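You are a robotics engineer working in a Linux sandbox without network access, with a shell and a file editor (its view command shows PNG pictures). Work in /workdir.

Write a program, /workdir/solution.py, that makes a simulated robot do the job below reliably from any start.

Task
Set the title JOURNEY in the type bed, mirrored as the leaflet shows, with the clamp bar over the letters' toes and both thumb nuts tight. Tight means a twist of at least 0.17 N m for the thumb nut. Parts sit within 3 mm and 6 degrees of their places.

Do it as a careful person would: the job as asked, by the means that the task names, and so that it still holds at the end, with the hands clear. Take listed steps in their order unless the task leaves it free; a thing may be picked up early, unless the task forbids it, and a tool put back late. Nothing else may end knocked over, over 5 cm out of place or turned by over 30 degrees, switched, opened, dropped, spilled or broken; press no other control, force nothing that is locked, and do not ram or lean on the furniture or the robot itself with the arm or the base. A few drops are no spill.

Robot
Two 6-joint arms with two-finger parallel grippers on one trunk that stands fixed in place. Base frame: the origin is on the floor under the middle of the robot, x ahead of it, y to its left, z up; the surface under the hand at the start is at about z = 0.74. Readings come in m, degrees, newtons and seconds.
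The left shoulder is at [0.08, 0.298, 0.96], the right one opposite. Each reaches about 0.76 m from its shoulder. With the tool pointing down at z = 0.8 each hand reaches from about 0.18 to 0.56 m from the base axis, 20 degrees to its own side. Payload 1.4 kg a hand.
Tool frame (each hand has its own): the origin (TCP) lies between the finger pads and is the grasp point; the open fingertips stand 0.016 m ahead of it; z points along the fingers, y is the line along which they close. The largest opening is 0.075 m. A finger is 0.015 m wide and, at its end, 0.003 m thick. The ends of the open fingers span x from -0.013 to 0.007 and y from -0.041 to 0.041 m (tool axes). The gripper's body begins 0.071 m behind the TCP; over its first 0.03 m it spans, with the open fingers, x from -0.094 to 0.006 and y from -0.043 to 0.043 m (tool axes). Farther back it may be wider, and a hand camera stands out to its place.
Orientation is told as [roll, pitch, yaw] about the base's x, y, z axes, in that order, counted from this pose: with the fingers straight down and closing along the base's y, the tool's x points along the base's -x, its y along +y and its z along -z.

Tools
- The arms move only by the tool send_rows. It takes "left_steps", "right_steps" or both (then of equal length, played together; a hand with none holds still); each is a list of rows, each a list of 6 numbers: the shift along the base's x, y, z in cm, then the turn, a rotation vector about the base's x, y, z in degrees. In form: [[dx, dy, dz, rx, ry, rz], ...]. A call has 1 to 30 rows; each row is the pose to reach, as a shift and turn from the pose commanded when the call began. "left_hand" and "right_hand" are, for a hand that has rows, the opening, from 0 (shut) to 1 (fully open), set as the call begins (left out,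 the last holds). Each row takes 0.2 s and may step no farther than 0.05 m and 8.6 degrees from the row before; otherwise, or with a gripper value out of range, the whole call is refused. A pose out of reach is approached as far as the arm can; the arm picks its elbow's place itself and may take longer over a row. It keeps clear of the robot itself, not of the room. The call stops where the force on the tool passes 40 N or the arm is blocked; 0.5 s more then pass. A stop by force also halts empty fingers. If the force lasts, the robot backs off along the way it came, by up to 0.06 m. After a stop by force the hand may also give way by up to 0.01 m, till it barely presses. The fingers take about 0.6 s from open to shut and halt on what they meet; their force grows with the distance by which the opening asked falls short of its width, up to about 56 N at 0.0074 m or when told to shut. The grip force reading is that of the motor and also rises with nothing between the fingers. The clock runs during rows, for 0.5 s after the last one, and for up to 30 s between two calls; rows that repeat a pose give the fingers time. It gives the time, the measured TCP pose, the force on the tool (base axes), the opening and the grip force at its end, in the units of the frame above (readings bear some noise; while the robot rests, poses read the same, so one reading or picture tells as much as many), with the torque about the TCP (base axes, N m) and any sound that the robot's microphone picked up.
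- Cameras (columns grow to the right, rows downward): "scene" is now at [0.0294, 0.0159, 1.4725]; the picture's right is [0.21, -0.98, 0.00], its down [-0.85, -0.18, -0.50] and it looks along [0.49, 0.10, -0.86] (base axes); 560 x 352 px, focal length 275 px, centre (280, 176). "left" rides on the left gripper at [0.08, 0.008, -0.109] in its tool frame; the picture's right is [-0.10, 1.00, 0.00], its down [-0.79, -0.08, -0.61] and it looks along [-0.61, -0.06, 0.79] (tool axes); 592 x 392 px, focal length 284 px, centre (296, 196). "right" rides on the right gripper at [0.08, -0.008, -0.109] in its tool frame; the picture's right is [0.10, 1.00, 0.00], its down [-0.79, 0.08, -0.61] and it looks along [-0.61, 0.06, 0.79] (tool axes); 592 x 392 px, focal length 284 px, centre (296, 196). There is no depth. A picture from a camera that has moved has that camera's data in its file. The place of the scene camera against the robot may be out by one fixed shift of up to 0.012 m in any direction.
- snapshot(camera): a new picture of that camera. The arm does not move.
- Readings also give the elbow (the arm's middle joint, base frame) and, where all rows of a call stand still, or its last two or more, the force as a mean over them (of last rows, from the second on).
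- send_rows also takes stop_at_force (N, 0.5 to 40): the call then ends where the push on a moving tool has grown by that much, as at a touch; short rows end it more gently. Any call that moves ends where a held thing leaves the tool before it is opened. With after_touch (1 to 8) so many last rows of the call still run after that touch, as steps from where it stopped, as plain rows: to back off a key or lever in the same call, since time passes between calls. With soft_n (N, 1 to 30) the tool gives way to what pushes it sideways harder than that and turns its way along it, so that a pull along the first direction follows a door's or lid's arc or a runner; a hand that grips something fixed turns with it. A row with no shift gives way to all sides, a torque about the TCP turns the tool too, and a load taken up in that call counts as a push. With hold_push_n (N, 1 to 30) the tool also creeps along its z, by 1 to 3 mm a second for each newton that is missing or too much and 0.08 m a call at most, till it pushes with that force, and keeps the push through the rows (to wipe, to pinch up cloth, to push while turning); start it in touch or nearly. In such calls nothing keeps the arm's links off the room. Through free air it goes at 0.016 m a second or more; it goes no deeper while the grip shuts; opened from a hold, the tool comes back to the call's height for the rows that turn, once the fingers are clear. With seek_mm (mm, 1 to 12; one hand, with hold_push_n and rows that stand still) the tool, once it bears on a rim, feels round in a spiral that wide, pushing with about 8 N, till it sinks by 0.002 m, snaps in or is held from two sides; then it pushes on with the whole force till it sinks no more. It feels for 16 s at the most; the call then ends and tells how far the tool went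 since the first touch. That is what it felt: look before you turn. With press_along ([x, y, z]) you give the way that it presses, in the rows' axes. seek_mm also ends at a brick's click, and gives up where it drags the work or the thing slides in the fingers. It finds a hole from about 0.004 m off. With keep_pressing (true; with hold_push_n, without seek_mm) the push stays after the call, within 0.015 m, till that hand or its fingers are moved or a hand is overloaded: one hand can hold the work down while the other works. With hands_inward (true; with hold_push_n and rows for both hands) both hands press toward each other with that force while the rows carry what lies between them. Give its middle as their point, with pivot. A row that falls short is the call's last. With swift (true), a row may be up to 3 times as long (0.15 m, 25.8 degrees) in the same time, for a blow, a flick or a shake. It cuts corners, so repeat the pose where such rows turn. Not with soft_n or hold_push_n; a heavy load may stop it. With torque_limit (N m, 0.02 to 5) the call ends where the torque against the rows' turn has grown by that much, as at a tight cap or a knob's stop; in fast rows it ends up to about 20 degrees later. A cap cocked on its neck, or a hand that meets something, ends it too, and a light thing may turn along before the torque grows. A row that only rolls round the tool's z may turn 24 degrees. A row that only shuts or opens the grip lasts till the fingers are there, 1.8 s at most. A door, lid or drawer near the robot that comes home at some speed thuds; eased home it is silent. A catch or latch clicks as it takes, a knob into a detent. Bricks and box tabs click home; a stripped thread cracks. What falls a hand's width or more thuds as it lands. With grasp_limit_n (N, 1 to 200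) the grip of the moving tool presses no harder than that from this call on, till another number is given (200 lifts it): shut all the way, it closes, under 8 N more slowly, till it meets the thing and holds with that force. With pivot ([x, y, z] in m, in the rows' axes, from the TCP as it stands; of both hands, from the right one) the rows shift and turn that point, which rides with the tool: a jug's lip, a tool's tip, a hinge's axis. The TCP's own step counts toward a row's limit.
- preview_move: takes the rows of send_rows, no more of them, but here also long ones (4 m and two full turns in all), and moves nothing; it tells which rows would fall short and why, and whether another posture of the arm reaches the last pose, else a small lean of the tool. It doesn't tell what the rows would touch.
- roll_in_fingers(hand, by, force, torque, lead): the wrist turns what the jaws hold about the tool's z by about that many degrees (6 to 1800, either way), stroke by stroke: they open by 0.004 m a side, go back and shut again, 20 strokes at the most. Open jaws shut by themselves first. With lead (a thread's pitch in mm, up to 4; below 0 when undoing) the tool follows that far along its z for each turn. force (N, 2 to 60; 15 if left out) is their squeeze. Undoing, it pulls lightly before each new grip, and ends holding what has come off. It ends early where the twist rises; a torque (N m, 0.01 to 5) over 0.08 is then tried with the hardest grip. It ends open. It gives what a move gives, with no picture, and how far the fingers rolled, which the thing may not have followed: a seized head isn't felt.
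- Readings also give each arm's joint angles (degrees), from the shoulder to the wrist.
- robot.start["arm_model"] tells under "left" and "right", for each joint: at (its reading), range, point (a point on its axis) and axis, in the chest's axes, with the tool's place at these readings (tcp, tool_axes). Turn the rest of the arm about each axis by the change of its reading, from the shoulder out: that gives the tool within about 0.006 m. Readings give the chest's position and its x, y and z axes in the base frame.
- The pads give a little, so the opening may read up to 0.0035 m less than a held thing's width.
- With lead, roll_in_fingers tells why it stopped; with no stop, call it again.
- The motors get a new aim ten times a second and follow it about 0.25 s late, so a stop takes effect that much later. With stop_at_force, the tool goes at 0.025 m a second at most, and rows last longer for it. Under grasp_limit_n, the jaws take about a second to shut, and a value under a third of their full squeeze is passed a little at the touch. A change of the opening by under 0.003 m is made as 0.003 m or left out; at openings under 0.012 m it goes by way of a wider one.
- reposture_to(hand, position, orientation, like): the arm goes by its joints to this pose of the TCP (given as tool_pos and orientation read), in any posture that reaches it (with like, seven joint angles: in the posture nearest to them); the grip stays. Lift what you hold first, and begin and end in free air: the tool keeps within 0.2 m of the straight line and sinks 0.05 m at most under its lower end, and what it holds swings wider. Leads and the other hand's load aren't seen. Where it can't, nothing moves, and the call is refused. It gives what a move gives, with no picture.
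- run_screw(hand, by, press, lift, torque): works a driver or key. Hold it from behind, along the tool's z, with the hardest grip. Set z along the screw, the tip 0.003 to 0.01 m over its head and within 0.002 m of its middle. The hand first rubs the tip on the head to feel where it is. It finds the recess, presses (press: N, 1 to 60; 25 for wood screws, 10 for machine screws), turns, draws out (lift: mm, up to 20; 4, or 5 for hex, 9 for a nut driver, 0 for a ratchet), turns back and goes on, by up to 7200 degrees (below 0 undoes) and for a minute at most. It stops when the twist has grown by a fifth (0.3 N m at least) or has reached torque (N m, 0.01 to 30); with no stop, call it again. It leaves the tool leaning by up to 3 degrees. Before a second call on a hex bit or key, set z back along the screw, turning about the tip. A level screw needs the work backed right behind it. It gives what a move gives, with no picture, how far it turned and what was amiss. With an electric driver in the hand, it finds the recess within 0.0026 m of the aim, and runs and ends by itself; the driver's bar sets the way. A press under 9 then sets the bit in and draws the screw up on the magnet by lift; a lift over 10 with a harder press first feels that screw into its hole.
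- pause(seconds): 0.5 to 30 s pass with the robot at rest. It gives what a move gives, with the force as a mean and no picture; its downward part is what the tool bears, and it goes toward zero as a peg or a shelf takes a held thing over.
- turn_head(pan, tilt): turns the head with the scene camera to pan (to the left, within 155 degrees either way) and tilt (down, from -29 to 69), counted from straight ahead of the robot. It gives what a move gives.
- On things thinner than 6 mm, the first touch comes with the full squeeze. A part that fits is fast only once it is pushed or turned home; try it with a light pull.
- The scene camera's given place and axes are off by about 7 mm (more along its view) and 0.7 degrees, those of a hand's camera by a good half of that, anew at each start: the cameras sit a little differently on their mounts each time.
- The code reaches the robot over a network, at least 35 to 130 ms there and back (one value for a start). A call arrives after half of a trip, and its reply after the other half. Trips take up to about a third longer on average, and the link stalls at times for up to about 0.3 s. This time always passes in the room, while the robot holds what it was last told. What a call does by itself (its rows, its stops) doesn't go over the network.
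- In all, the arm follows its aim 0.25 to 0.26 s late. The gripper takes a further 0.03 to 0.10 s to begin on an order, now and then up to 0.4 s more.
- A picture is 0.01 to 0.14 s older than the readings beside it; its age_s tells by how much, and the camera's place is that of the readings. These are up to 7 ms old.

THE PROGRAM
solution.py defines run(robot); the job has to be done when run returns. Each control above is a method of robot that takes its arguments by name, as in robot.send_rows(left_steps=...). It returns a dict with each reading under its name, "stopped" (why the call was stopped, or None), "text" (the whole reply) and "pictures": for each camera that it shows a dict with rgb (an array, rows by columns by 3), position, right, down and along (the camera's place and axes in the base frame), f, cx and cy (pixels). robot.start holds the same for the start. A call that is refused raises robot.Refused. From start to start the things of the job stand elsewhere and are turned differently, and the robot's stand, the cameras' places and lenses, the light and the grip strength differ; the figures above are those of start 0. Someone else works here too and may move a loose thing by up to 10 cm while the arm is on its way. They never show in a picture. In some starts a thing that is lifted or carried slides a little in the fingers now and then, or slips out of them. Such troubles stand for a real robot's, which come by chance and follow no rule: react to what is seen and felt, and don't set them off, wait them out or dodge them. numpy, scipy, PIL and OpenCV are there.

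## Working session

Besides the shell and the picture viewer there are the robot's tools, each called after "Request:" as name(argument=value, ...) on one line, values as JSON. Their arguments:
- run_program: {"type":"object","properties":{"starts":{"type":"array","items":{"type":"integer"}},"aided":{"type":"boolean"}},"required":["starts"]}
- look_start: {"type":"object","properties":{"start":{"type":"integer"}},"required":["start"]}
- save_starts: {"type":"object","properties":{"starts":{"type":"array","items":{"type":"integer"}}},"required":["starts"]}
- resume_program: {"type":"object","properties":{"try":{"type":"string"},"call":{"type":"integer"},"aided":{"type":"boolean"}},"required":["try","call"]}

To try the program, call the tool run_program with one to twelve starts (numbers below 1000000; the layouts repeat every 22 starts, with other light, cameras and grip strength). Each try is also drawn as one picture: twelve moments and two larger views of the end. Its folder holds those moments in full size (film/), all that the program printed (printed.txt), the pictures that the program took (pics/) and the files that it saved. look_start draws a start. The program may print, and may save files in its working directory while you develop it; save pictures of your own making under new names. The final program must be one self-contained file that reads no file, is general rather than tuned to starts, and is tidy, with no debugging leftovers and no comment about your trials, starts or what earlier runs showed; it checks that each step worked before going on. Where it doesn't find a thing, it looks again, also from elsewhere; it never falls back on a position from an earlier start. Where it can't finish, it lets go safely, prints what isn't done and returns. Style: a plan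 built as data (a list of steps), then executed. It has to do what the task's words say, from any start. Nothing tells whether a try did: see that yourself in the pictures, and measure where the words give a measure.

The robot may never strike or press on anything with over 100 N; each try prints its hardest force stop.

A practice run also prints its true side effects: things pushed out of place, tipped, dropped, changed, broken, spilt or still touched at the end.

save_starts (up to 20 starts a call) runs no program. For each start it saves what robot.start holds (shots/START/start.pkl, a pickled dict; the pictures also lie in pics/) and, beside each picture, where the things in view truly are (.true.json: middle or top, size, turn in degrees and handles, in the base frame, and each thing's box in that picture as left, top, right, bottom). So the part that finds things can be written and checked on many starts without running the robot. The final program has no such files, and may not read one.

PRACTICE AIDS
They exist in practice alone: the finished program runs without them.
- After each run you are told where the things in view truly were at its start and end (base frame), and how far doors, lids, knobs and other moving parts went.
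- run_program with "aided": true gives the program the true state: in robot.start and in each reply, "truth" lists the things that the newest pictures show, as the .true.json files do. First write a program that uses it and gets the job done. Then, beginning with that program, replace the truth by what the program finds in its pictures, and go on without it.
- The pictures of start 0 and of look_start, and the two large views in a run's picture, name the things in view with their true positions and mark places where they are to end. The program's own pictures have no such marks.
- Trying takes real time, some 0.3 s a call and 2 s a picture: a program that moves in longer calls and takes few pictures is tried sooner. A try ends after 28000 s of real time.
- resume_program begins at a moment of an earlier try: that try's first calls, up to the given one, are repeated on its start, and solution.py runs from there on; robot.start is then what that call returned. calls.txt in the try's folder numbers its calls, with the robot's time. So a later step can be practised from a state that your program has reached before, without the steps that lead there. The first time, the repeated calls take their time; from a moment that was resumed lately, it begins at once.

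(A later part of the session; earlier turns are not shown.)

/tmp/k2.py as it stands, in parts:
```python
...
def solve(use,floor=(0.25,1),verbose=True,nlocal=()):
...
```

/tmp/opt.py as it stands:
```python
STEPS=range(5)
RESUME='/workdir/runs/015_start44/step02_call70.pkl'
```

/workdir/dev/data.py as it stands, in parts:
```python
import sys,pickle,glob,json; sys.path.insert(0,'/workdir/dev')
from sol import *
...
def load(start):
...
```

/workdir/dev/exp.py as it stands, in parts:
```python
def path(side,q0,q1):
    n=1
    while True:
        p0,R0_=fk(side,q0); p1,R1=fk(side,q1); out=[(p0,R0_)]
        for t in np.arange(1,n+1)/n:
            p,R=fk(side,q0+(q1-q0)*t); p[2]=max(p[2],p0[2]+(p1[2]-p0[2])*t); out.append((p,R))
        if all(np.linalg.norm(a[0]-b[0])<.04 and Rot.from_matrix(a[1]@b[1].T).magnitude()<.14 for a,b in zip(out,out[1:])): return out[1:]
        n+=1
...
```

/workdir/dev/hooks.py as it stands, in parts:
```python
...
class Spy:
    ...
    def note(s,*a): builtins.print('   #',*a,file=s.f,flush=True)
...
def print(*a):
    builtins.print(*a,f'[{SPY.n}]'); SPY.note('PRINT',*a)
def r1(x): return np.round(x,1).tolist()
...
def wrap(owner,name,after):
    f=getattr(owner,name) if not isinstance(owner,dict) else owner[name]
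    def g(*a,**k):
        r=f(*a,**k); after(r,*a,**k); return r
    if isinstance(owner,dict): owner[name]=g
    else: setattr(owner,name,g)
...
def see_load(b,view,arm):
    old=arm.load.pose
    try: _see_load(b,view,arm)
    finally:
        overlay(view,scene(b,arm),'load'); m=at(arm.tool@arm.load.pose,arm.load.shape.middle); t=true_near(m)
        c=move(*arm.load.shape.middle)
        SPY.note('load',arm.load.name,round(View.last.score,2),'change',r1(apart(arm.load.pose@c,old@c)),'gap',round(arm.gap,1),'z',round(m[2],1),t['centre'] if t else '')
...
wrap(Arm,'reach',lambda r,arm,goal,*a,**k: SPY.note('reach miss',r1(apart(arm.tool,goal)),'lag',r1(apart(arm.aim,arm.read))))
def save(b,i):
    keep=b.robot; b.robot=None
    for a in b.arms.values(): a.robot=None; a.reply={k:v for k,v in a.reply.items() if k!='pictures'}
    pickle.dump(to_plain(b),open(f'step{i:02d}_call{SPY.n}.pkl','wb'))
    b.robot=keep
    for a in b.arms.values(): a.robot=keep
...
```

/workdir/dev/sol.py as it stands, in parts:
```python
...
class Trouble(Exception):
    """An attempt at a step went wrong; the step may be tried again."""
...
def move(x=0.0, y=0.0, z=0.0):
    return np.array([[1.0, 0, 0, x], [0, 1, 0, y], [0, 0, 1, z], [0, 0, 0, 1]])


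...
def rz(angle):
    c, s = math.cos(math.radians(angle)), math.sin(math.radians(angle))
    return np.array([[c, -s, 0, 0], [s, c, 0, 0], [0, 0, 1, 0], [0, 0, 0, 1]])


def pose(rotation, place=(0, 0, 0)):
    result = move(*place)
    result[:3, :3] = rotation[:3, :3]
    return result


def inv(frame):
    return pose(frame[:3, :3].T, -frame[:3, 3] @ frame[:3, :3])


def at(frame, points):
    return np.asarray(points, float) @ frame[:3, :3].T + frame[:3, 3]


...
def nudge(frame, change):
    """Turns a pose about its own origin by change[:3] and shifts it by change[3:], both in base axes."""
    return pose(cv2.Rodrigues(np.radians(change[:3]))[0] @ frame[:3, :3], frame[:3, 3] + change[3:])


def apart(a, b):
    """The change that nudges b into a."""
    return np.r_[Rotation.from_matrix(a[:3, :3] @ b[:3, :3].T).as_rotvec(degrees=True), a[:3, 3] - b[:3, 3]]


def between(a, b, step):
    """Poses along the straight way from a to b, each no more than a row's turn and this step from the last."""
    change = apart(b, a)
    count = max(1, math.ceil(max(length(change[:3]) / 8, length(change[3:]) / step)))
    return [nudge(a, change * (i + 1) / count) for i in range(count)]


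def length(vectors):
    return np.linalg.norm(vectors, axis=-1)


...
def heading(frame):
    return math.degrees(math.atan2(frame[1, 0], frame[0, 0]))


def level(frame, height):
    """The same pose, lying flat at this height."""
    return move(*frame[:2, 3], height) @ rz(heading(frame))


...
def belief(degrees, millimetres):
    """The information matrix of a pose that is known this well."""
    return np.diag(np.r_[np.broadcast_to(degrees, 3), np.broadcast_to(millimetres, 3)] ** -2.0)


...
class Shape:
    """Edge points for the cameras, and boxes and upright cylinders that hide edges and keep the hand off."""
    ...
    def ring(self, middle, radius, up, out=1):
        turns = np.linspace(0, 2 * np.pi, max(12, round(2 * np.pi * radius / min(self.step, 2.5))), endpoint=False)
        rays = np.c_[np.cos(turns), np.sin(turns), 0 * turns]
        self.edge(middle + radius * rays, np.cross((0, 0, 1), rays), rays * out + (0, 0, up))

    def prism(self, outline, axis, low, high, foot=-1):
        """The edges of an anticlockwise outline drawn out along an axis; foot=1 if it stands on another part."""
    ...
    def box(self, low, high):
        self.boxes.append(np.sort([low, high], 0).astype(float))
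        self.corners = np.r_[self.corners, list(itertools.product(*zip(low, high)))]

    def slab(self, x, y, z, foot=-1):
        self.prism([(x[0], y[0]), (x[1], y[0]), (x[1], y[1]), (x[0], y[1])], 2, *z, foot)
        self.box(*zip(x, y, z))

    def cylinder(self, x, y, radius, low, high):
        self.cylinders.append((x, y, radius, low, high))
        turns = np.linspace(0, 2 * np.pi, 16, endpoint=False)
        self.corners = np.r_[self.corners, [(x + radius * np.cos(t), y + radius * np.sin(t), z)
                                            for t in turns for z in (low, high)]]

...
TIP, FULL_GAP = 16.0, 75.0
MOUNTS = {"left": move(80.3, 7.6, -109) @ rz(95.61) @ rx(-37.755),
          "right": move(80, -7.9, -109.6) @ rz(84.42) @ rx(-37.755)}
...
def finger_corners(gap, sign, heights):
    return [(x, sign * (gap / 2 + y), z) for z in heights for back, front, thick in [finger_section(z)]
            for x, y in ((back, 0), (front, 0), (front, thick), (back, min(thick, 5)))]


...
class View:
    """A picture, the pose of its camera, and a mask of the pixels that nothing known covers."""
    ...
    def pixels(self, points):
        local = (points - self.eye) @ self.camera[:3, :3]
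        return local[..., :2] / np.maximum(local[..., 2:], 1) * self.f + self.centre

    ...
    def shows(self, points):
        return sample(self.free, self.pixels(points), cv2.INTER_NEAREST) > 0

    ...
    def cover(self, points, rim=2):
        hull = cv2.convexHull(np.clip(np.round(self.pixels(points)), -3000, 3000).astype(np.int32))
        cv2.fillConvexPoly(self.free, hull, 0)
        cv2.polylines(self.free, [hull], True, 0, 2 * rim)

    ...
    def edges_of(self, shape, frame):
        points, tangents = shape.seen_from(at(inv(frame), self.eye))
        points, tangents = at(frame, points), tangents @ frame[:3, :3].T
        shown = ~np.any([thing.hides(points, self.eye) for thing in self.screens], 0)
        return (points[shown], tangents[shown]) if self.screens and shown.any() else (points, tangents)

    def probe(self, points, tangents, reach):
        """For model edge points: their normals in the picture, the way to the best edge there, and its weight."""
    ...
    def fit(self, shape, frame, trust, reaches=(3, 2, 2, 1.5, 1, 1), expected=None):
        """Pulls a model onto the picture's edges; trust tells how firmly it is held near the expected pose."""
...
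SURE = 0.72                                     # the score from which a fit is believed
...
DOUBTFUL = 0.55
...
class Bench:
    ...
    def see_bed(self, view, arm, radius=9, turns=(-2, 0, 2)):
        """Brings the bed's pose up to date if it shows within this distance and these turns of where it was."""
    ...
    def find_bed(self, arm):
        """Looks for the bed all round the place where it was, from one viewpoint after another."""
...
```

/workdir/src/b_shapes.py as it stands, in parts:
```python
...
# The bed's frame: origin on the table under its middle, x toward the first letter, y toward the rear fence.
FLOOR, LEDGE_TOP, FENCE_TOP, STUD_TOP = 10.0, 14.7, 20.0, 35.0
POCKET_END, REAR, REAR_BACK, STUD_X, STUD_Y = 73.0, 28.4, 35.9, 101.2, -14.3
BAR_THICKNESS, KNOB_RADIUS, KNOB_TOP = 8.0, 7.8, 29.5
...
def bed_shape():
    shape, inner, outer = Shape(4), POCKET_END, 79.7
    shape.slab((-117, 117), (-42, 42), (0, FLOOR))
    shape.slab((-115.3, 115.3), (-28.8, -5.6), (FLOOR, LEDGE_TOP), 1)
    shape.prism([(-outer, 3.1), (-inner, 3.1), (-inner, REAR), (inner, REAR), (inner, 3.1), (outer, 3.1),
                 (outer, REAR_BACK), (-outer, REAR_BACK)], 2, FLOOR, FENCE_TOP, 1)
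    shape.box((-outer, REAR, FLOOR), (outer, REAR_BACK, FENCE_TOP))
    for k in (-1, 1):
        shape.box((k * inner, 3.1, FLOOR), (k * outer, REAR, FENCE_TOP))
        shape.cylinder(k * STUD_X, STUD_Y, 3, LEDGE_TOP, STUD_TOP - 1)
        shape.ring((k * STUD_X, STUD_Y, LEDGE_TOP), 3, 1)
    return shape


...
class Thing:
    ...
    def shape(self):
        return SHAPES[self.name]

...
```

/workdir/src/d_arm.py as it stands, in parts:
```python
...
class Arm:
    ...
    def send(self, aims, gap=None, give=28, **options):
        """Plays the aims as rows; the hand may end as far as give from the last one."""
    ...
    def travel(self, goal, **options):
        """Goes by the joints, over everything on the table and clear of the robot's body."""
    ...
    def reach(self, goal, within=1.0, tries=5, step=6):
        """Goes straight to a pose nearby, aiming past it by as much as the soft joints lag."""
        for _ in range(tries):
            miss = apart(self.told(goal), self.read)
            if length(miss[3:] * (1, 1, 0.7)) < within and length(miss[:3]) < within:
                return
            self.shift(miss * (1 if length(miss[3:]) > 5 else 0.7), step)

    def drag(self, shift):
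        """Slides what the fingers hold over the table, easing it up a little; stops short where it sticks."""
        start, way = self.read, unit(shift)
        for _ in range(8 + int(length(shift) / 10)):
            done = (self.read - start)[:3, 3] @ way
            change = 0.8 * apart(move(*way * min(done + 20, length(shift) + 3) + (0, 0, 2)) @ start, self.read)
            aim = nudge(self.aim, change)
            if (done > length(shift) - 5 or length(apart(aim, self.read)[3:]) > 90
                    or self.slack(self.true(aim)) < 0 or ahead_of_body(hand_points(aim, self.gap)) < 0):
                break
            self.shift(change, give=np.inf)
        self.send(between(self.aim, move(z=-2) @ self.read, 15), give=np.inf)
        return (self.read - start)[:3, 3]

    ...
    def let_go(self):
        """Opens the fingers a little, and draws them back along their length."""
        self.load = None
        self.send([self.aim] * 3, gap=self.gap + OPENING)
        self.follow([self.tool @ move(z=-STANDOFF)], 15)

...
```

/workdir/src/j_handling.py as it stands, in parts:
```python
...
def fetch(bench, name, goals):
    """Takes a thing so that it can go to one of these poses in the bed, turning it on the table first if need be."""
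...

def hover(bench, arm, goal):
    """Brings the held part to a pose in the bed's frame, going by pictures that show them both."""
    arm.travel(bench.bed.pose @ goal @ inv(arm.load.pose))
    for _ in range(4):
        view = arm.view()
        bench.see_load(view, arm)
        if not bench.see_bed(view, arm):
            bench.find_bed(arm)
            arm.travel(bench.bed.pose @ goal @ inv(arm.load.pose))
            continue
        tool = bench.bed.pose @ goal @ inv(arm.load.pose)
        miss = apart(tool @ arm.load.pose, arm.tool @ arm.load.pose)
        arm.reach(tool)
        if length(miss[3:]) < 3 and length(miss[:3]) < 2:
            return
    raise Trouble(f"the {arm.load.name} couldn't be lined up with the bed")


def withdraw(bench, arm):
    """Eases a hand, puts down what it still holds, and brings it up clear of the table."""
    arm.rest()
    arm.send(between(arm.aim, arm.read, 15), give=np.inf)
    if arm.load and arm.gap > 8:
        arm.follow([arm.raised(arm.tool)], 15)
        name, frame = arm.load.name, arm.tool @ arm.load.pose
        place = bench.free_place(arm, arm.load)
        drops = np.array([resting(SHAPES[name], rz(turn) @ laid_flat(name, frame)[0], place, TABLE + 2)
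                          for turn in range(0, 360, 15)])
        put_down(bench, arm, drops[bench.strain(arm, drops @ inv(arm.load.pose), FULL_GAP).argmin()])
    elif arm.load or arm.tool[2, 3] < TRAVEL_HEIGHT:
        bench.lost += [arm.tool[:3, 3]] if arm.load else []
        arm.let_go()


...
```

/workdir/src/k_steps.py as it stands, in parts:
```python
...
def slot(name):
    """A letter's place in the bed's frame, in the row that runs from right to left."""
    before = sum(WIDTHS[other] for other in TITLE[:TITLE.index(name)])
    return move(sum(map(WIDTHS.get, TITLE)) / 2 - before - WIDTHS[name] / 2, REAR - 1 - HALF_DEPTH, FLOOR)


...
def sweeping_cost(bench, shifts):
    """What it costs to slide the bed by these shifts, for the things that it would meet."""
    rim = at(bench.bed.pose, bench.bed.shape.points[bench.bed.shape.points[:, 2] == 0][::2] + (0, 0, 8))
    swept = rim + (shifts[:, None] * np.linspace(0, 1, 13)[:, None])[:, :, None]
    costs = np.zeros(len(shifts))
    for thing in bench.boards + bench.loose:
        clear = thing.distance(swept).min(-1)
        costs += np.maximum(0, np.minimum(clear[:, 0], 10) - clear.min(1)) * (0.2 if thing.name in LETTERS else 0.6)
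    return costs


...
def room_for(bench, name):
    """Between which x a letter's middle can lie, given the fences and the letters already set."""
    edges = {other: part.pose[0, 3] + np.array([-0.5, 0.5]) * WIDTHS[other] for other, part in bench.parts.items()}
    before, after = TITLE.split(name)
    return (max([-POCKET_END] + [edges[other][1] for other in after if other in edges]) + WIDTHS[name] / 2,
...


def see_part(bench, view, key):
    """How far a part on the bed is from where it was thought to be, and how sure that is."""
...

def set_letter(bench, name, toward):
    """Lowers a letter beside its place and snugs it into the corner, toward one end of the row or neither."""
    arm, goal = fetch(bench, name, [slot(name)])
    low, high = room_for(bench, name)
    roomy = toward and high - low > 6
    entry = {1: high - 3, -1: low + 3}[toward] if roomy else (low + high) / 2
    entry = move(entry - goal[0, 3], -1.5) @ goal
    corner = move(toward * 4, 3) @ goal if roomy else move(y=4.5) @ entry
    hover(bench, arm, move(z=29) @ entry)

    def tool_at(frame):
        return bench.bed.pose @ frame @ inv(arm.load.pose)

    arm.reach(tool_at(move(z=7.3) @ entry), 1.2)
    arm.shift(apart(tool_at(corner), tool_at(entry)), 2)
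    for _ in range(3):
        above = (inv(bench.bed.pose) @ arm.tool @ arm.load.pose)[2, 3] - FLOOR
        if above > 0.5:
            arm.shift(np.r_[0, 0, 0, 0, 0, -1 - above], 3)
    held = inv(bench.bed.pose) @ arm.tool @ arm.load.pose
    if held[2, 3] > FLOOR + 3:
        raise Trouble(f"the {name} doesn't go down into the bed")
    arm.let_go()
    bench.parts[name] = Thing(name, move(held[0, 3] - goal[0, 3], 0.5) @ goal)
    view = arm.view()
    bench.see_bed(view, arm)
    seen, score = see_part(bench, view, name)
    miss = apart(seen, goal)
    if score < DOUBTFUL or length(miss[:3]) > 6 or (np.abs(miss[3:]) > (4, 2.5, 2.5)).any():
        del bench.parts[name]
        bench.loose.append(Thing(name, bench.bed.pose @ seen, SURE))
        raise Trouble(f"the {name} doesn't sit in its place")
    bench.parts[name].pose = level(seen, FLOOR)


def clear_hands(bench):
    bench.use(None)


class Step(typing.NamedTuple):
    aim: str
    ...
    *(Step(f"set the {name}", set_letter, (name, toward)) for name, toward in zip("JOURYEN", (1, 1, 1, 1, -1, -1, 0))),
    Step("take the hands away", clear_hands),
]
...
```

View /tmp/sheet.png

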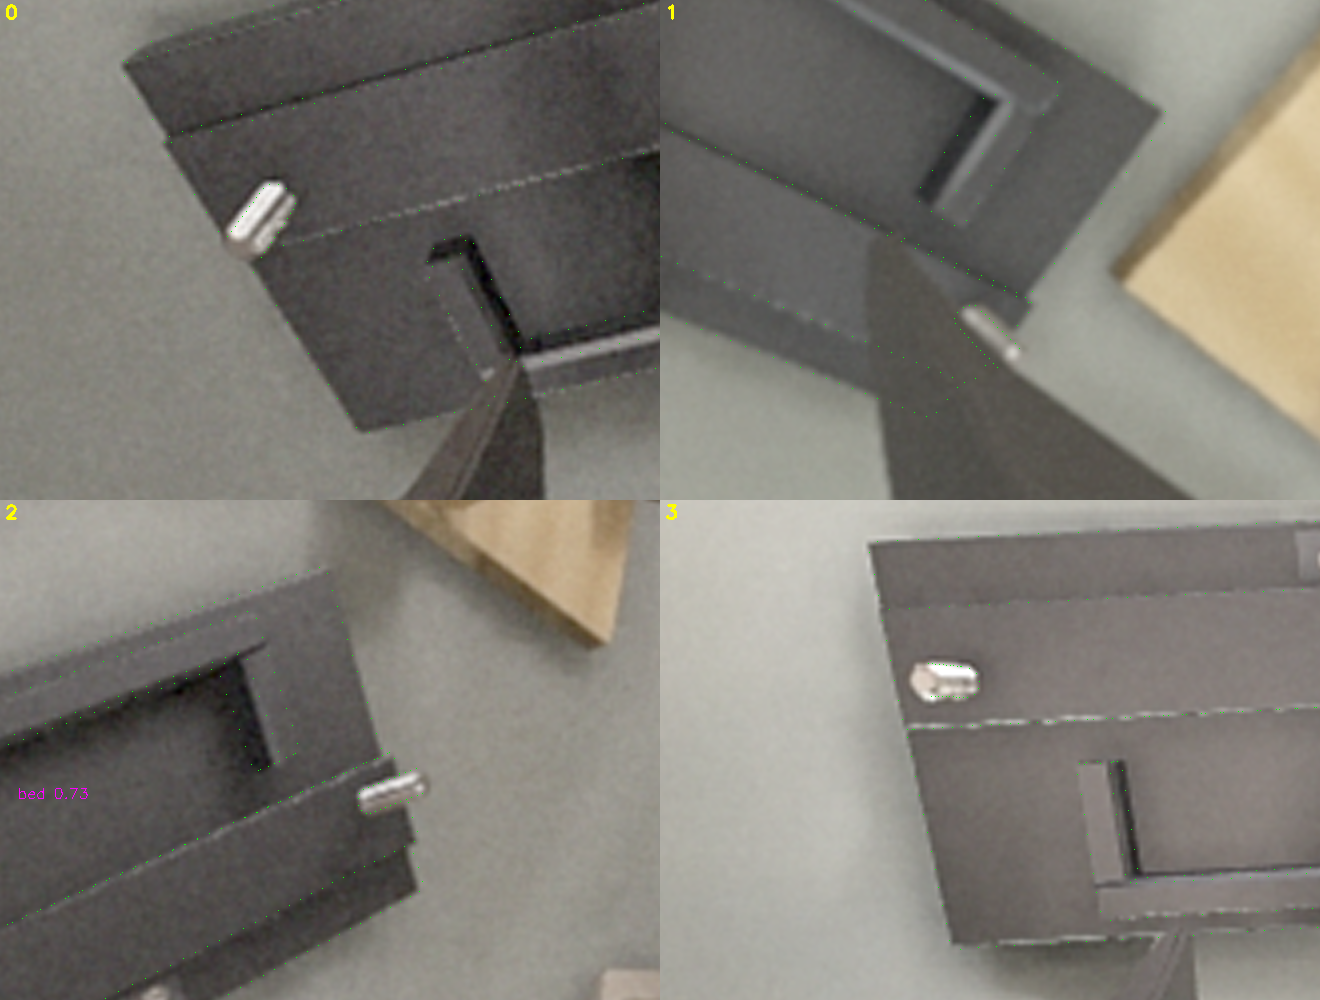

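```bash
cd /workdir && export OMP_NUM_THREADS=1 OPENBLAS_NUM_THREADS=1 && cat > /tmp/bedfit.py <<'EOF'
import sys; sys.path.insert(0,'/workdir/dev')
from data import *
np.set_printoptions(suppress=True,linewidth=200,precision=2)
P0=dict(fl=12,lt=16.7,ft=22,st=36,lx=115.3,ly0=-28.8,ly1=-5.6,inn=73,out=79.7,sy=3.1,re=28.4,rb=35.9,sx=101.2,sty=-14.3,sr=3,w=42,sft=22)
def shp(p):
    g=dict(zip(P0,p)); globals().update(g); s=Shape(4.03)
    s.slab((-117,117),(-w,w),(0,fl)); s.slab((-lx,lx),(ly0,ly1),(fl,lt),1)
    s.prism([(-out,sy),(-inn,sy),(-inn,re),(inn,re),(inn,sy),(out,sy),(out,rb),(-out,rb)],2,fl,ft,1)
    s.box((-out,re,fl),(out,rb,ft))
    for k in(-1,1):
        s.box((k*inn,sy,fl),(k*out,re,ft)); s.cylinder(k*sx,sty,sr,lt,st); s.ring((k*sx,sty,lt),sr,1); s.ring((k*sx,sty,st),sr,1)
    return s
V=[]
for s_ in range(44,66):
    L=load(s_)
    for side,read,pic,score,seen,info,cam in L['cal'][s_%2::2]:
        if score>0.65:
            v=View(pic,cam); v.colour=v.colour; V.append([v,cam@seen@move(z=-2)])
            tool=cam@inv(L['mount'][side]) if isinstance(L['mount'],dict) else cam@inv(MOUNTS[side])
            for sign,h in itertools.product((-1,1),((TIP,-12),(-12,-57))): v.cover(at(tool,finger_corners(75,sign,h)),4)
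            v.cover(at(tool,list(itertools.product((-90,7),(-62,62),(-58,-72)))))
print(len(V))
p=np.array(list(P0.values()),float)
for it in range(7):
    S=shp(p); Sd=[shp(p+1e-4*e) for e in np.eye(len(p))]; H=np.eye(len(p))*1.0; g=np.zeros(len(p)); ev=0
    for e in V:
        v,T=e; f=v.fit(S,T,belief(3,15),(2,1.5,1) if it==0 else (1,)); e[1]=T=f.pose; ev+=f.evidence
        pts,tan=v.edges_of(S,T); D=[v.edges_of(s,T)[0] for s in Sd]
        if any(len(d)!=len(pts) for d in D): continue
        m=v.shows(pts); n,off,wt=v.probe(pts[m],tan[m],1.5 if it<3 else 1); px=v.pixels(pts[m])
        Jp=np.array([((v.pixels(d[m])-px)*n).sum(1)/1e-4 for d in D]).T
        Jq=np.array([((v.pixels(at(nudge(T,1e-4*c)@inv(T),pts[m]))-px)*n).sum(1)/1e-4 for c in np.eye(6)]).T
        W=wt/(1+(off/.7)**2); A=np.linalg.inv((Jq.T*W)@Jq+1e-6*np.eye(6)); Jr=Jp-Jq@A@((Jq.T*W)@Jp)
        H+=(Jr.T*W)@Jr; g+=(Jr.T*W)@off
    p=p+1.5*np.linalg.solve(H,g); print(round(ev/len(V),1),{k:round(float(x),2) for k,x in zip(P0,p)},flush=True)
EOF
time python3 /tmp/bedfit.py
```

```text
Traceback (most recent call last):
  File "/tmp/bedfit.py", line 19, in <module>
    tool=cam@inv(L['mount'][side]) if isinstance(L['mount'],dict) else cam@inv(MOUNTS[side])
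                                                 ~^^^^^^^^^
KeyError: 'mount'

real	0m0.859s
user	0m0.732s
sys	0m0.096s
```

```bash
cd /workdir && export OMP_NUM_THREADS=1 OPENBLAS_NUM_THREADS=1 && sed -i "s/tool=cam@inv(L\['mount'\].*/tool=cam@inv(MOUNTS[side])/; s/finger_corners(75,sign,h)),4)/finger_corners(75,sign,h)),12)/" /tmp/bedfit.py && time python3 /tmp/bedfit.py
```

```text
121
575.8 {'fl': 10.04, 'lt': 15.06, 'ft': 20.28, 'st': 33.67, 'lx': 115.33, 'ly0': -29.0, 'ly1': -5.67, 'inn': 73.01, 'out': 79.71, 'sy': 3.01, 're': 28.24, 'rb': 35.78, 'sx': 101.28, 'sty': -14.33, 'sr': 2.97, 'w': 41.88, 'sft': 22.0}
354.2 {'fl': 9.36, 'lt': 14.54, 'ft': 19.34, 'st': 32.44, 'lx': 115.27, 'ly0': -29.06, 'ly1': -5.68, 'inn': 72.86, 'out': 79.65, 'sy': 3.02, 're': 28.0, 'rb': 35.77, 'sx': 101.24, 'sty': -14.3, 'sr': 2.98, 'w': 41.93, 'sft': 22.0}
484.6 {'fl': 9.19, 'lt': 14.38, 'ft': 18.93, 'st': 31.85, 'lx': 115.26, 'ly0': -29.11, 'ly1': -5.66, 'inn': 72.79, 'out': 79.64, 'sy': 3.05, 're': 27.86, 'rb': 35.81, 'sx': 101.28, 'sty': -14.27, 'sr': 3.0, 'w': 41.97, 'sft': 22.0}
573.0 {'fl': 9.24, 'lt': 14.42, 'ft': 18.9, 'st': 31.71, 'lx': 115.25, 'ly0': -29.16, 'ly1': -5.64, 'inn': 72.78, 'out': 79.64, 'sy': 3.06, 're': 27.77, 'rb': 35.82, 'sx': 101.32, 'sty': -14.26, 'sr': 3.02, 'w': 41.97, 'sft': 22.0}
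611.3 {'fl': 9.34, 'lt': 14.5, 'ft': 18.97, 'st': 31.73, 'lx': 115.24, 'ly0': -29.18, 'ly1': -5.63, 'inn': 72.79, 'out': 79.65, 'sy': 3.06, 're': 27.71, 'rb': 35.83, 'sx': 101.35, 'sty': -14.25, 'sr': 3.02, 'w': 41.96, 'sft': 22.0}
621.6 {'fl': 9.45, 'lt': 14.57, 'ft': 19.07, 'st': 31.84, 'lx': 115.24, 'ly0': -29.19, 'ly1': -5.62, 'inn': 72.83, 'out': 79.68, 'sy': 3.06, 're': 27.69, 'rb': 35.84, 'sx': 101.38, 'sty': -14.24, 'sr': 3.03, 'w': 41.95, 'sft': 22.0}
624.4 {'fl': 9.54, 'lt': 14.64, 'ft': 19.16, 'st': 31.97, 'lx': 115.25, 'ly0': -29.19, 'ly1': -5.62, 'inn': 72.88, 'out': 79.72, 'sy': 3.05, 're': 27.67, 'rb': 35.84, 'sx': 101.41, 'sty': -14.23, 'sr': 3.03, 'w': 41.93, 'sft': 22.0}
real	0m29.371s
user	0m27.780s
sys	0m0.713s
```

```bash
cd /workdir && python3 - <<'EOF'
p='src/b_shapes.py'; s=open(p).read()
s=s.replace("FLOOR, LEDGE_TOP, FENCE_TOP, STUD_TOP = 10.0, 14.7, 20.0, 35.0","FEET, FLOOR, LEDGE_TOP, FENCE_TOP, STUD_TOP = 2.1, 12.0, 17.0, 21.9, 36.0")
s=s.replace("= 73.0, 28.4, 35.9, 101.2, -14.3","= 73.0, 28.1, 35.85, 101.3, -14.27")
s=s.replace("shape.slab((-117, 117), (-42, 42), (0, FLOOR))","shape.slab((-117, 117), (-42, 42), (FEET, FLOOR))")
s=s.replace("(-28.8, -5.6)","(-29.1, -5.6)")
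open(p,'w').write(s)
p='src/k_steps.py'; s=open(p).read()
s=s.replace("bench.bed.shape.points[:, 2] == 0][::2] + (0, 0, 8))","bench.bed.shape.points[:, 2] == FEET][::2] + (0, 0, 6))")
a=s.index("def set_letter("); b=s.index("def clear_hands(")
s=s[:a]+'''def set_letter(bench, name, toward):
    """Lowers a letter beside its place and snugs it into the corner, toward one end of the row or neither."""
    arm, goal = fetch(bench, name, [slot(name)])
    low, high = room_for(bench, name)
    toward *= high - low > 7
    entry = move({1: high - 3.5, 0: (low + high) / 2, -1: low + 3.5}[toward] - goal[0, 3], -1.5) @ goal
    hover(bench, arm, move(z=29) @ entry)
    arm.reach(tool_for(bench, arm, move(z=(13 if toward else 24)) @ entry), 0.8)
    drop = FLOOR + 5 - held_at(bench, arm)[2, 3]
    work(bench, arm, [(0, 0, drop), (12 * toward, 0, drop), (7 * toward, 11, drop), (6 * toward, 6, drop - 9)])
    held = held_at(bench, arm)
    if held[2, 3] > FLOOR + 8:
        raise Trouble(f"the {name} doesn't go down into the bed")
    arm.ease(2)
    arm.let_go()
    bench.parts[name] = Thing(name, move(held[0, 3] - goal[0, 3], 0.5) @ goal)
    view = arm.view()
    bench.see_bed(view, arm)
    seen, score = see_part(bench, view, name)
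    miss = apart(seen, goal)
    if score < DOUBTFUL or length(miss[:3]) > 6 or (np.abs(miss[3:]) > (4, 2.5, 3.5)).any():
        del bench.parts[name]
        bench.loose.append(Thing(name, bench.bed.pose @ seen, SURE))
        raise Trouble(f"the {name} doesn't sit in its place")
    bench.parts[name].pose = level(seen, FLOOR)


def spiral(radius, turns):
    """Points along a widening spiral, eight to a turn."""
    angles = np.arange(1, 8 * turns + 1) * np.pi / 4
    return np.c_[np.cos(angles), np.sin(angles)] * radius * angles[:, None] / angles[-1]


def lay_bar(bench):
    """Threads the bar's holes onto the studs and lowers it onto the toes."""
    arm, goal = fetch(bench, "bar", [move(0, STUD_Y, LEDGE_TOP) @ rz(turn) for turn in (0, 180)])
    over = STUD_TOP - LEDGE_TOP
    hover(bench, arm, move(z=over + 18) @ goal)
    hover(bench, arm, move(z=over + 6) @ goal)
    arm.reach(tool_for(bench, arm, move(z=over + 4) @ goal), 0.6, 8)
    work(bench, arm, [(0, 0, -8)])
    for _ in range(4):
        if held_at(bench, arm)[2, 3] < STUD_TOP - 5:
            break
        work(bench, arm, [(x, y, 0) for x, y in spiral(8, 3)] + [(0, 0, 0)], 9)
    else:
        raise Trouble("the bar's holes don't find the studs")
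    for _ in range(3):
        drop = min(0, LEDGE_TOP - 5 - (held_at(bench, arm)[2, 3] + arm.aim[2, 3] - arm.read[2, 3]))
        work(bench, arm, [(0, 0, drop)], 3)
    arm.ease(2)
    arm.let_go()
    bench.parts["bar"] = Thing("bar", goal)
    view = arm.view()
    bench.see_bed(view, arm)
    seen, score = see_part(bench, view, "bar")


'''+s[b:]
s=s.replace('''    Step("take the hands away"''','''    Step("lay the clamp bar", lay_bar),
    Step("take the hands away"''')
open(p,'w').write(s)
p='src/j_handling.py'; s=open(p).read()
a=s.index("def hover("); b=s.index("def withdraw(")
s=s[:a]+'''def held_at(bench, arm):
    """The held part's pose in the bed's frame."""
    return inv(bench.bed.pose) @ arm.tool @ arm.load.pose


def tool_for(bench, arm, frame):
    return bench.bed.pose @ frame @ inv(arm.load.pose)


def hover(bench, arm, goal):
    """Brings the held part to a pose in the bed's frame, going by pictures that show them both."""
    if length(apart(held_at(bench, arm), goal)[3:]) > 30:
        arm.travel(tool_for(bench, arm, goal))
    for _ in range(5):
        arm.reach(tool_for(bench, arm, goal), 2)
        view = arm.view()
        bench.see_load(view, arm)
        if not bench.see_bed(view, arm):
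            bench.find_bed(arm)
            arm.travel(tool_for(bench, arm, goal))
            continue
        miss = apart(held_at(bench, arm), goal)
        if length(miss[3:]) < 3 and length(miss[:3]) < 2:
            return
    raise Trouble(f"the {arm.load.name} couldn't be lined up with the bed")


def work(bench, arm, shifts, step=4):
    """Moves a hand's aim through these shifts along the bed's axes; the soft joints let the part feel its way."""
    aims = [arm.aim]
    for shift in shifts:
        aims += between(aims[-1], move(*bench.bed.pose[:3, :3] @ shift) @ arm.aim, step)
    arm.send(aims[1:] + aims[-1:])


'''+s[b:]
s=s.replace("    arm.send(between(arm.aim, arm.read, 15), give=np.inf)\n","    arm.ease()\n")
open(p,'w').write(s)
p='src/d_arm.py'; s=open(p).read()
s=s.replace('''        self.send(between(self.aim, move(z=-2) @ self.read, 15), give=np.inf)
''','''        self.ease(2)
''')
s=s.replace('''    def drag(self''','''    def ease(self, press=0.0):
        """Aims the hand at where it is, or just below, so that it won't spring away when it lets go."""
        self.send(between(self.aim, move(z=-press) @ self.read, 15), give=np.inf)

    def drag(self''')
open(p,'w').write(s)
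p='dev/hooks.py'; s=open(p).read()
s=s.replace("def save(b,i):","wrap(globals(),'work',lambda r,b,arm,*a: SPY.note('held',r1(apart(held_at(b,arm),rz(180*round(heading(held_at(b,arm))/180)))),'lag',r1(apart(arm.aim,arm.read))))\ndef save(b,i):")
open(p,'w').write(s)
EOF
echo "" > /tmp/opt.py; ./build.sh dev/hooks.py /tmp/opt.py
```

```text
(no output)
```

Request:
run_program(starts=[44,45,46,47], aided=true)

```text
start 44: the program ran to its end; ended at 512 s after 290 calls; force stops 0; side effects: none; picture: runs/018_start44/film.png
truly, at the start (base frame, m): type bed middle [0.434, 0.05, 0.758], turned -65.0 degrees; wood letter middle [0.388, 0.272, 0.756], turned 68.0 degrees; wood letter middle [0.305, 0.268, 0.752], turned 107.0 degrees; wood letter middle [0.511, 0.282, 0.76], turned -59.0 degrees; wood letter middle [0.556, 0.197, 0.76], turned 49.0 degrees; wood letter middle [0.341, 0.376, 0.752], turned 146.0 degrees; wood letter middle [0.55, 0.334, 0.76], turned -140.0 degrees; wood letter middle [0.589, 0.26, 0.76], turned 14.0 degrees; clamp bar middle [0.44, -0.123, 0.763], turned 2.0 degrees; thumb nut middle [0.525, -0.168, 0.757], turned 100.0 degrees; clamp board middle [0.465, -0.232, 0.744], turned -90.0 degrees; spare letter middle [0.497, 0.35, 0.76], turned -87.0 degrees; spare letter middle [0.433, 0.23, 0.76], turned -96.0 degrees; letter board middle [0.5, 0.29, 0.744], turned -90.0 degrees
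truly, at the end (base frame, m): type bed middle [0.338, 0.033, 0.758], turned -65.0 degrees; wood letter middle [0.375, -0.02, 0.764], turned -65.0 degrees; wood letter middle [0.367, -0.003, 0.764], turned -65.0 degrees; wood letter middle [0.358, 0.017, 0.764], turned -66.0 degrees; wood letter middle [0.349, 0.035, 0.764], turned -66.0 degrees; wood letter middle [0.34, 0.055, 0.764], turned -65.0 degrees; wood letter middle [0.332, 0.074, 0.764], turned -65.0 degrees; wood letter middle [0.323, 0.092, 0.764], turned -65.0 degrees; clamp bar middle [0.325, 0.029, 0.772], turned -65.0 degrees; thumb nut middle [0.525, -0.168, 0.757], turned 100.0 degrees; thumb nut middle [0.472, -0.205, 0.757], turned 157.0 degrees; spare letter middle [0.497, 0.35, 0.76], turned -87.0 degrees; spare letter middle [0.433, 0.23, 0.76], turned -96.0 degrees; letter board middle [0.5, 0.29, 0.744], turned -90.0 degrees; clamp board middle [0.465, -0.232, 0.744], turned -90.0 degrees; den door knob middle [0.248, -0.941, 0.935], turned to -0.0 degrees (shut 0.0, open 50.0)
truly, parts that move: den door knob turns from 0 (shut) to 50 (open) degrees: -0 at the start, -0 to -0 on the way, -0 at the end
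end; wall 672 cpu 51

start 45: the program ran to its end; ended at 573 s after 340 calls; force stops 0; side effects: none; picture: runs/018_start45/film.png
truly, at the start (base frame, m): type bed middle [0.429, -0.084, 0.758], turned 170.0 degrees; wood letter middle [0.489, 0.146, 0.76], turned -93.0 degrees; wood letter middle [0.434, 0.131, 0.76], turned -75.0 degrees; wood letter middle [0.56, 0.177, 0.76], turned -9.0 degrees; wood letter middle [0.589, 0.043, 0.757], turned -139.0 degrees; wood letter middle [0.242, 0.117, 0.752], turned -36.0 degrees; wood letter middle [0.544, 0.1, 0.76], turned -135.0 degrees; wood letter middle [0.477, 0.069, 0.76], turned 59.0 degrees; clamp bar middle [0.486, -0.496, 0.763], turned -175.0 degrees; thumb nut middle [0.494, -0.244, 0.752], turned -5.0 degrees; thumb nut middle [0.537, -0.429, 0.757], turned -114.0 degrees; clamp board middle [0.475, -0.386, 0.744], turned -89.0 degrees; spare letter middle [0.49, 0.206, 0.76], turned -88.0 degrees; letter board middle [0.492, 0.146, 0.744], turned -91.0 degrees; spare letter middle [0.425, 0.087, 0.76], turned -97.0 degrees
truly, at the end (base frame, m): type bed middle [0.346, -0.076, 0.758], turned 166.0 degrees; wood letter middle [0.282, -0.072, 0.764], turned 166.0 degrees; wood letter middle [0.3, -0.076, 0.764], turned 166.0 degrees; wood letter middle [0.321, -0.082, 0.764], turned 166.0 degrees; wood letter middle [0.349, -0.087, 0.766], turned 127.0 degrees; wood letter middle [0.242, 0.117, 0.752], turned -36.0 degrees; wood letter middle [0.382, -0.094, 0.766], turned 166.0 degrees; wood letter middle [0.401, -0.102, 0.764], turned 166.0 degrees; clamp bar middle [0.486, -0.496, 0.763], turned -175.0 degrees; thumb nut middle [0.494, -0.244, 0.752],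 turned -5.0 degrees; thumb nut middle [0.537, -0.429, 0.757], turned -114.0 degrees; clamp board middle [0.475, -0.386, 0.744], turned -89.0 degrees; letter board middle [0.492, 0.146, 0.744], turned -91.0 degrees; title leaflet middle [0.779, -0.097, 0.873], turned -77.0 degrees
Trying to set the E: the E doesn't sit in its place. [320]
Trying to set the E: the left hand can't get at the E. [324]
Trying to set the E: the left hand can't get at the E. [328]
Trying to set the E: the left hand can't get at the E. [332]
Trying to set the E: the left hand can't get at the E. [336]
NOT DONE set the E [340]
end; wall 754 cpu 66

start 46: the program ran to its end; ended at 545 s after 299 calls; force stops 0; side effects: none; picture: runs/018_start46/film.png
truly, at the start (base frame, m): type bed middle [0.441, -0.011, 0.758], turned 86.0 degrees; wood letter middle [0.341, 0.219, 0.752], turned -50.0 degrees; wood letter middle [0.402, 0.315, 0.76], turned -100.0 degrees; wood letter middle [0.585, 0.181, 0.76], turned 111.0 degrees; wood letter middle [0.494, 0.184, 0.76], turned 172.0 degrees; wood letter middle [0.471, 0.243, 0.76], turned -46.0 degrees; wood letter middle [0.59, 0.246, 0.76], turned -145.0 degrees; wood letter middle [0.597, 0.131, 0.755], turned 95.0 degrees; clamp bar middle [0.541, -0.368, 0.763], turned 10.0 degrees; thumb nut middle [0.381, -0.286, 0.752], turned 85.0 degrees; clamp board middle [0.463, -0.283, 0.744], turned -86.0 degrees; spare letter middle [0.497, 0.3, 0.76], turned -87.0 degrees; spare letter middle [0.433, 0.18, 0.76], turned -96.0 degrees; letter board middle [0.5, 0.24, 0.744], turned -90.0 degrees
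truly, at the end (base frame, m): type bed middle [0.325, -0.038, 0.758], turned 85.0 degrees; wood letter middle [0.318, 0.026, 0.764], turned 85.0 degrees; wood letter middle [0.317, 0.007, 0.764], turned 85.0 degrees; wood letter middle [0.315, -0.014, 0.764], turned 85.0 degrees; wood letter middle [0.313, -0.034, 0.764], turned 85.0 degrees; wood letter middle [0.312, -0.055, 0.764], turned 85.0 degrees; wood letter middle [0.31, -0.076, 0.764], turned 86.0 degrees; wood letter middle [0.308, -0.097, 0.764], turned 85.0 degrees; clamp bar middle [0.339, -0.038, 0.772], turned 85.0 degrees; thumb nut middle [0.513, -0.226, 0.757], turned -94.0 degrees; thumb nut middle [0.381, -0.286, 0.752], turned 85.0 degrees; clamp board middle [0.463, -0.283, 0.744], turned -86.0 degrees; spare letter middle [0.497, 0.3, 0.76], turned -87.0 degrees; letter board middle [0.5, 0.24, 0.744], turned -90.0 degrees
end; wall 719 cpu 62

start 47: the program ran to its end; ended at 905 s after 504 calls; force stops 0; side effects: none; picture: runs/018_start47/film.png
truly, at the start (base frame, m): type bed middle [0.395, -0.048, 0.758], turned -177.0 degrees; wood letter middle [0.497, 0.14, 0.76], turned -92.0 degrees; wood letter middle [0.274, 0.167, 0.752], turned -133.0 degrees; wood letter middle [0.608, 0.176, 0.757], turned 65.0 degrees; wood letter middle [0.509, 0.258, 0.75], turned -76.0 degrees; wood letter middle [0.34, 0.162, 0.752], turned 113.0 degrees; wood letter middle [0.584, 0.132, 0.76], turned -109.0 degrees; wood letter middle [0.491, 0.064, 0.76], turned 152.0 degrees; clamp bar middle [0.542, -0.253, 0.755], turned 123.0 degrees; thumb nut middle [0.379, -0.331, 0.752], turned 114.0 degrees; thumb nut middle [0.43, -0.377, 0.757], turned 169.0 degrees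; spare letter middle [0.433, 0.08, 0.76], turned -96.0 degrees; clamp board middle [0.474, -0.367, 0.744], turned -74.0 degrees; spare letter middle [0.497, 0.2, 0.76], turned -87.0 degrees; letter board middle [0.5, 0.14, 0.744], turned -90.0 degrees
truly, at the end (base frame, m): type bed middle [0.359, -0.078, 0.758], turned -178.0 degrees; wood letter middle [0.296, -0.092, 0.764], turned -178.0 degrees; wood letter middle [0.315, -0.091, 0.764], turned -178.0 degrees; wood letter middle [0.336, -0.09, 0.764], turned -178.0 degrees; wood letter middle [0.356, -0.09, 0.764], turned -178.0 degrees; wood letter middle [0.379, -0.089, 0.764], turned -178.0 degrees; wood letter middle [0.399, -0.088, 0.764], turned -178.0 degrees; wood letter middle [0.419, -0.088, 0.764], turned -178.0 degrees; clamp bar middle [0.275, -0.461, 0.755], turned -178.0 degrees; thumb nut middle [0.379, -0.331, 0.752], turned 114.0 degrees; thumb nut middle [0.43, -0.377, 0.757], turned 169.0 degrees; clamp board middle [0.474, -0.367, 0.744], turned -74.0 degrees
Trying to lay the clamp bar: the bar's holes don't find the studs. [349]
Trying to lay the clamp bar: the bar's holes don't find the studs. [388]
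Trying to lay the clamp bar: the bar's holes don't find the studs. [424]
Trying to lay the clamp bar: the bar's holes don't find the studs. [461]
Trying to lay the clamp bar: the bar's holes don't find the studs. [494]
NOT DONE lay the clamp bar [504]
end; wall 1271 cpu 76
```

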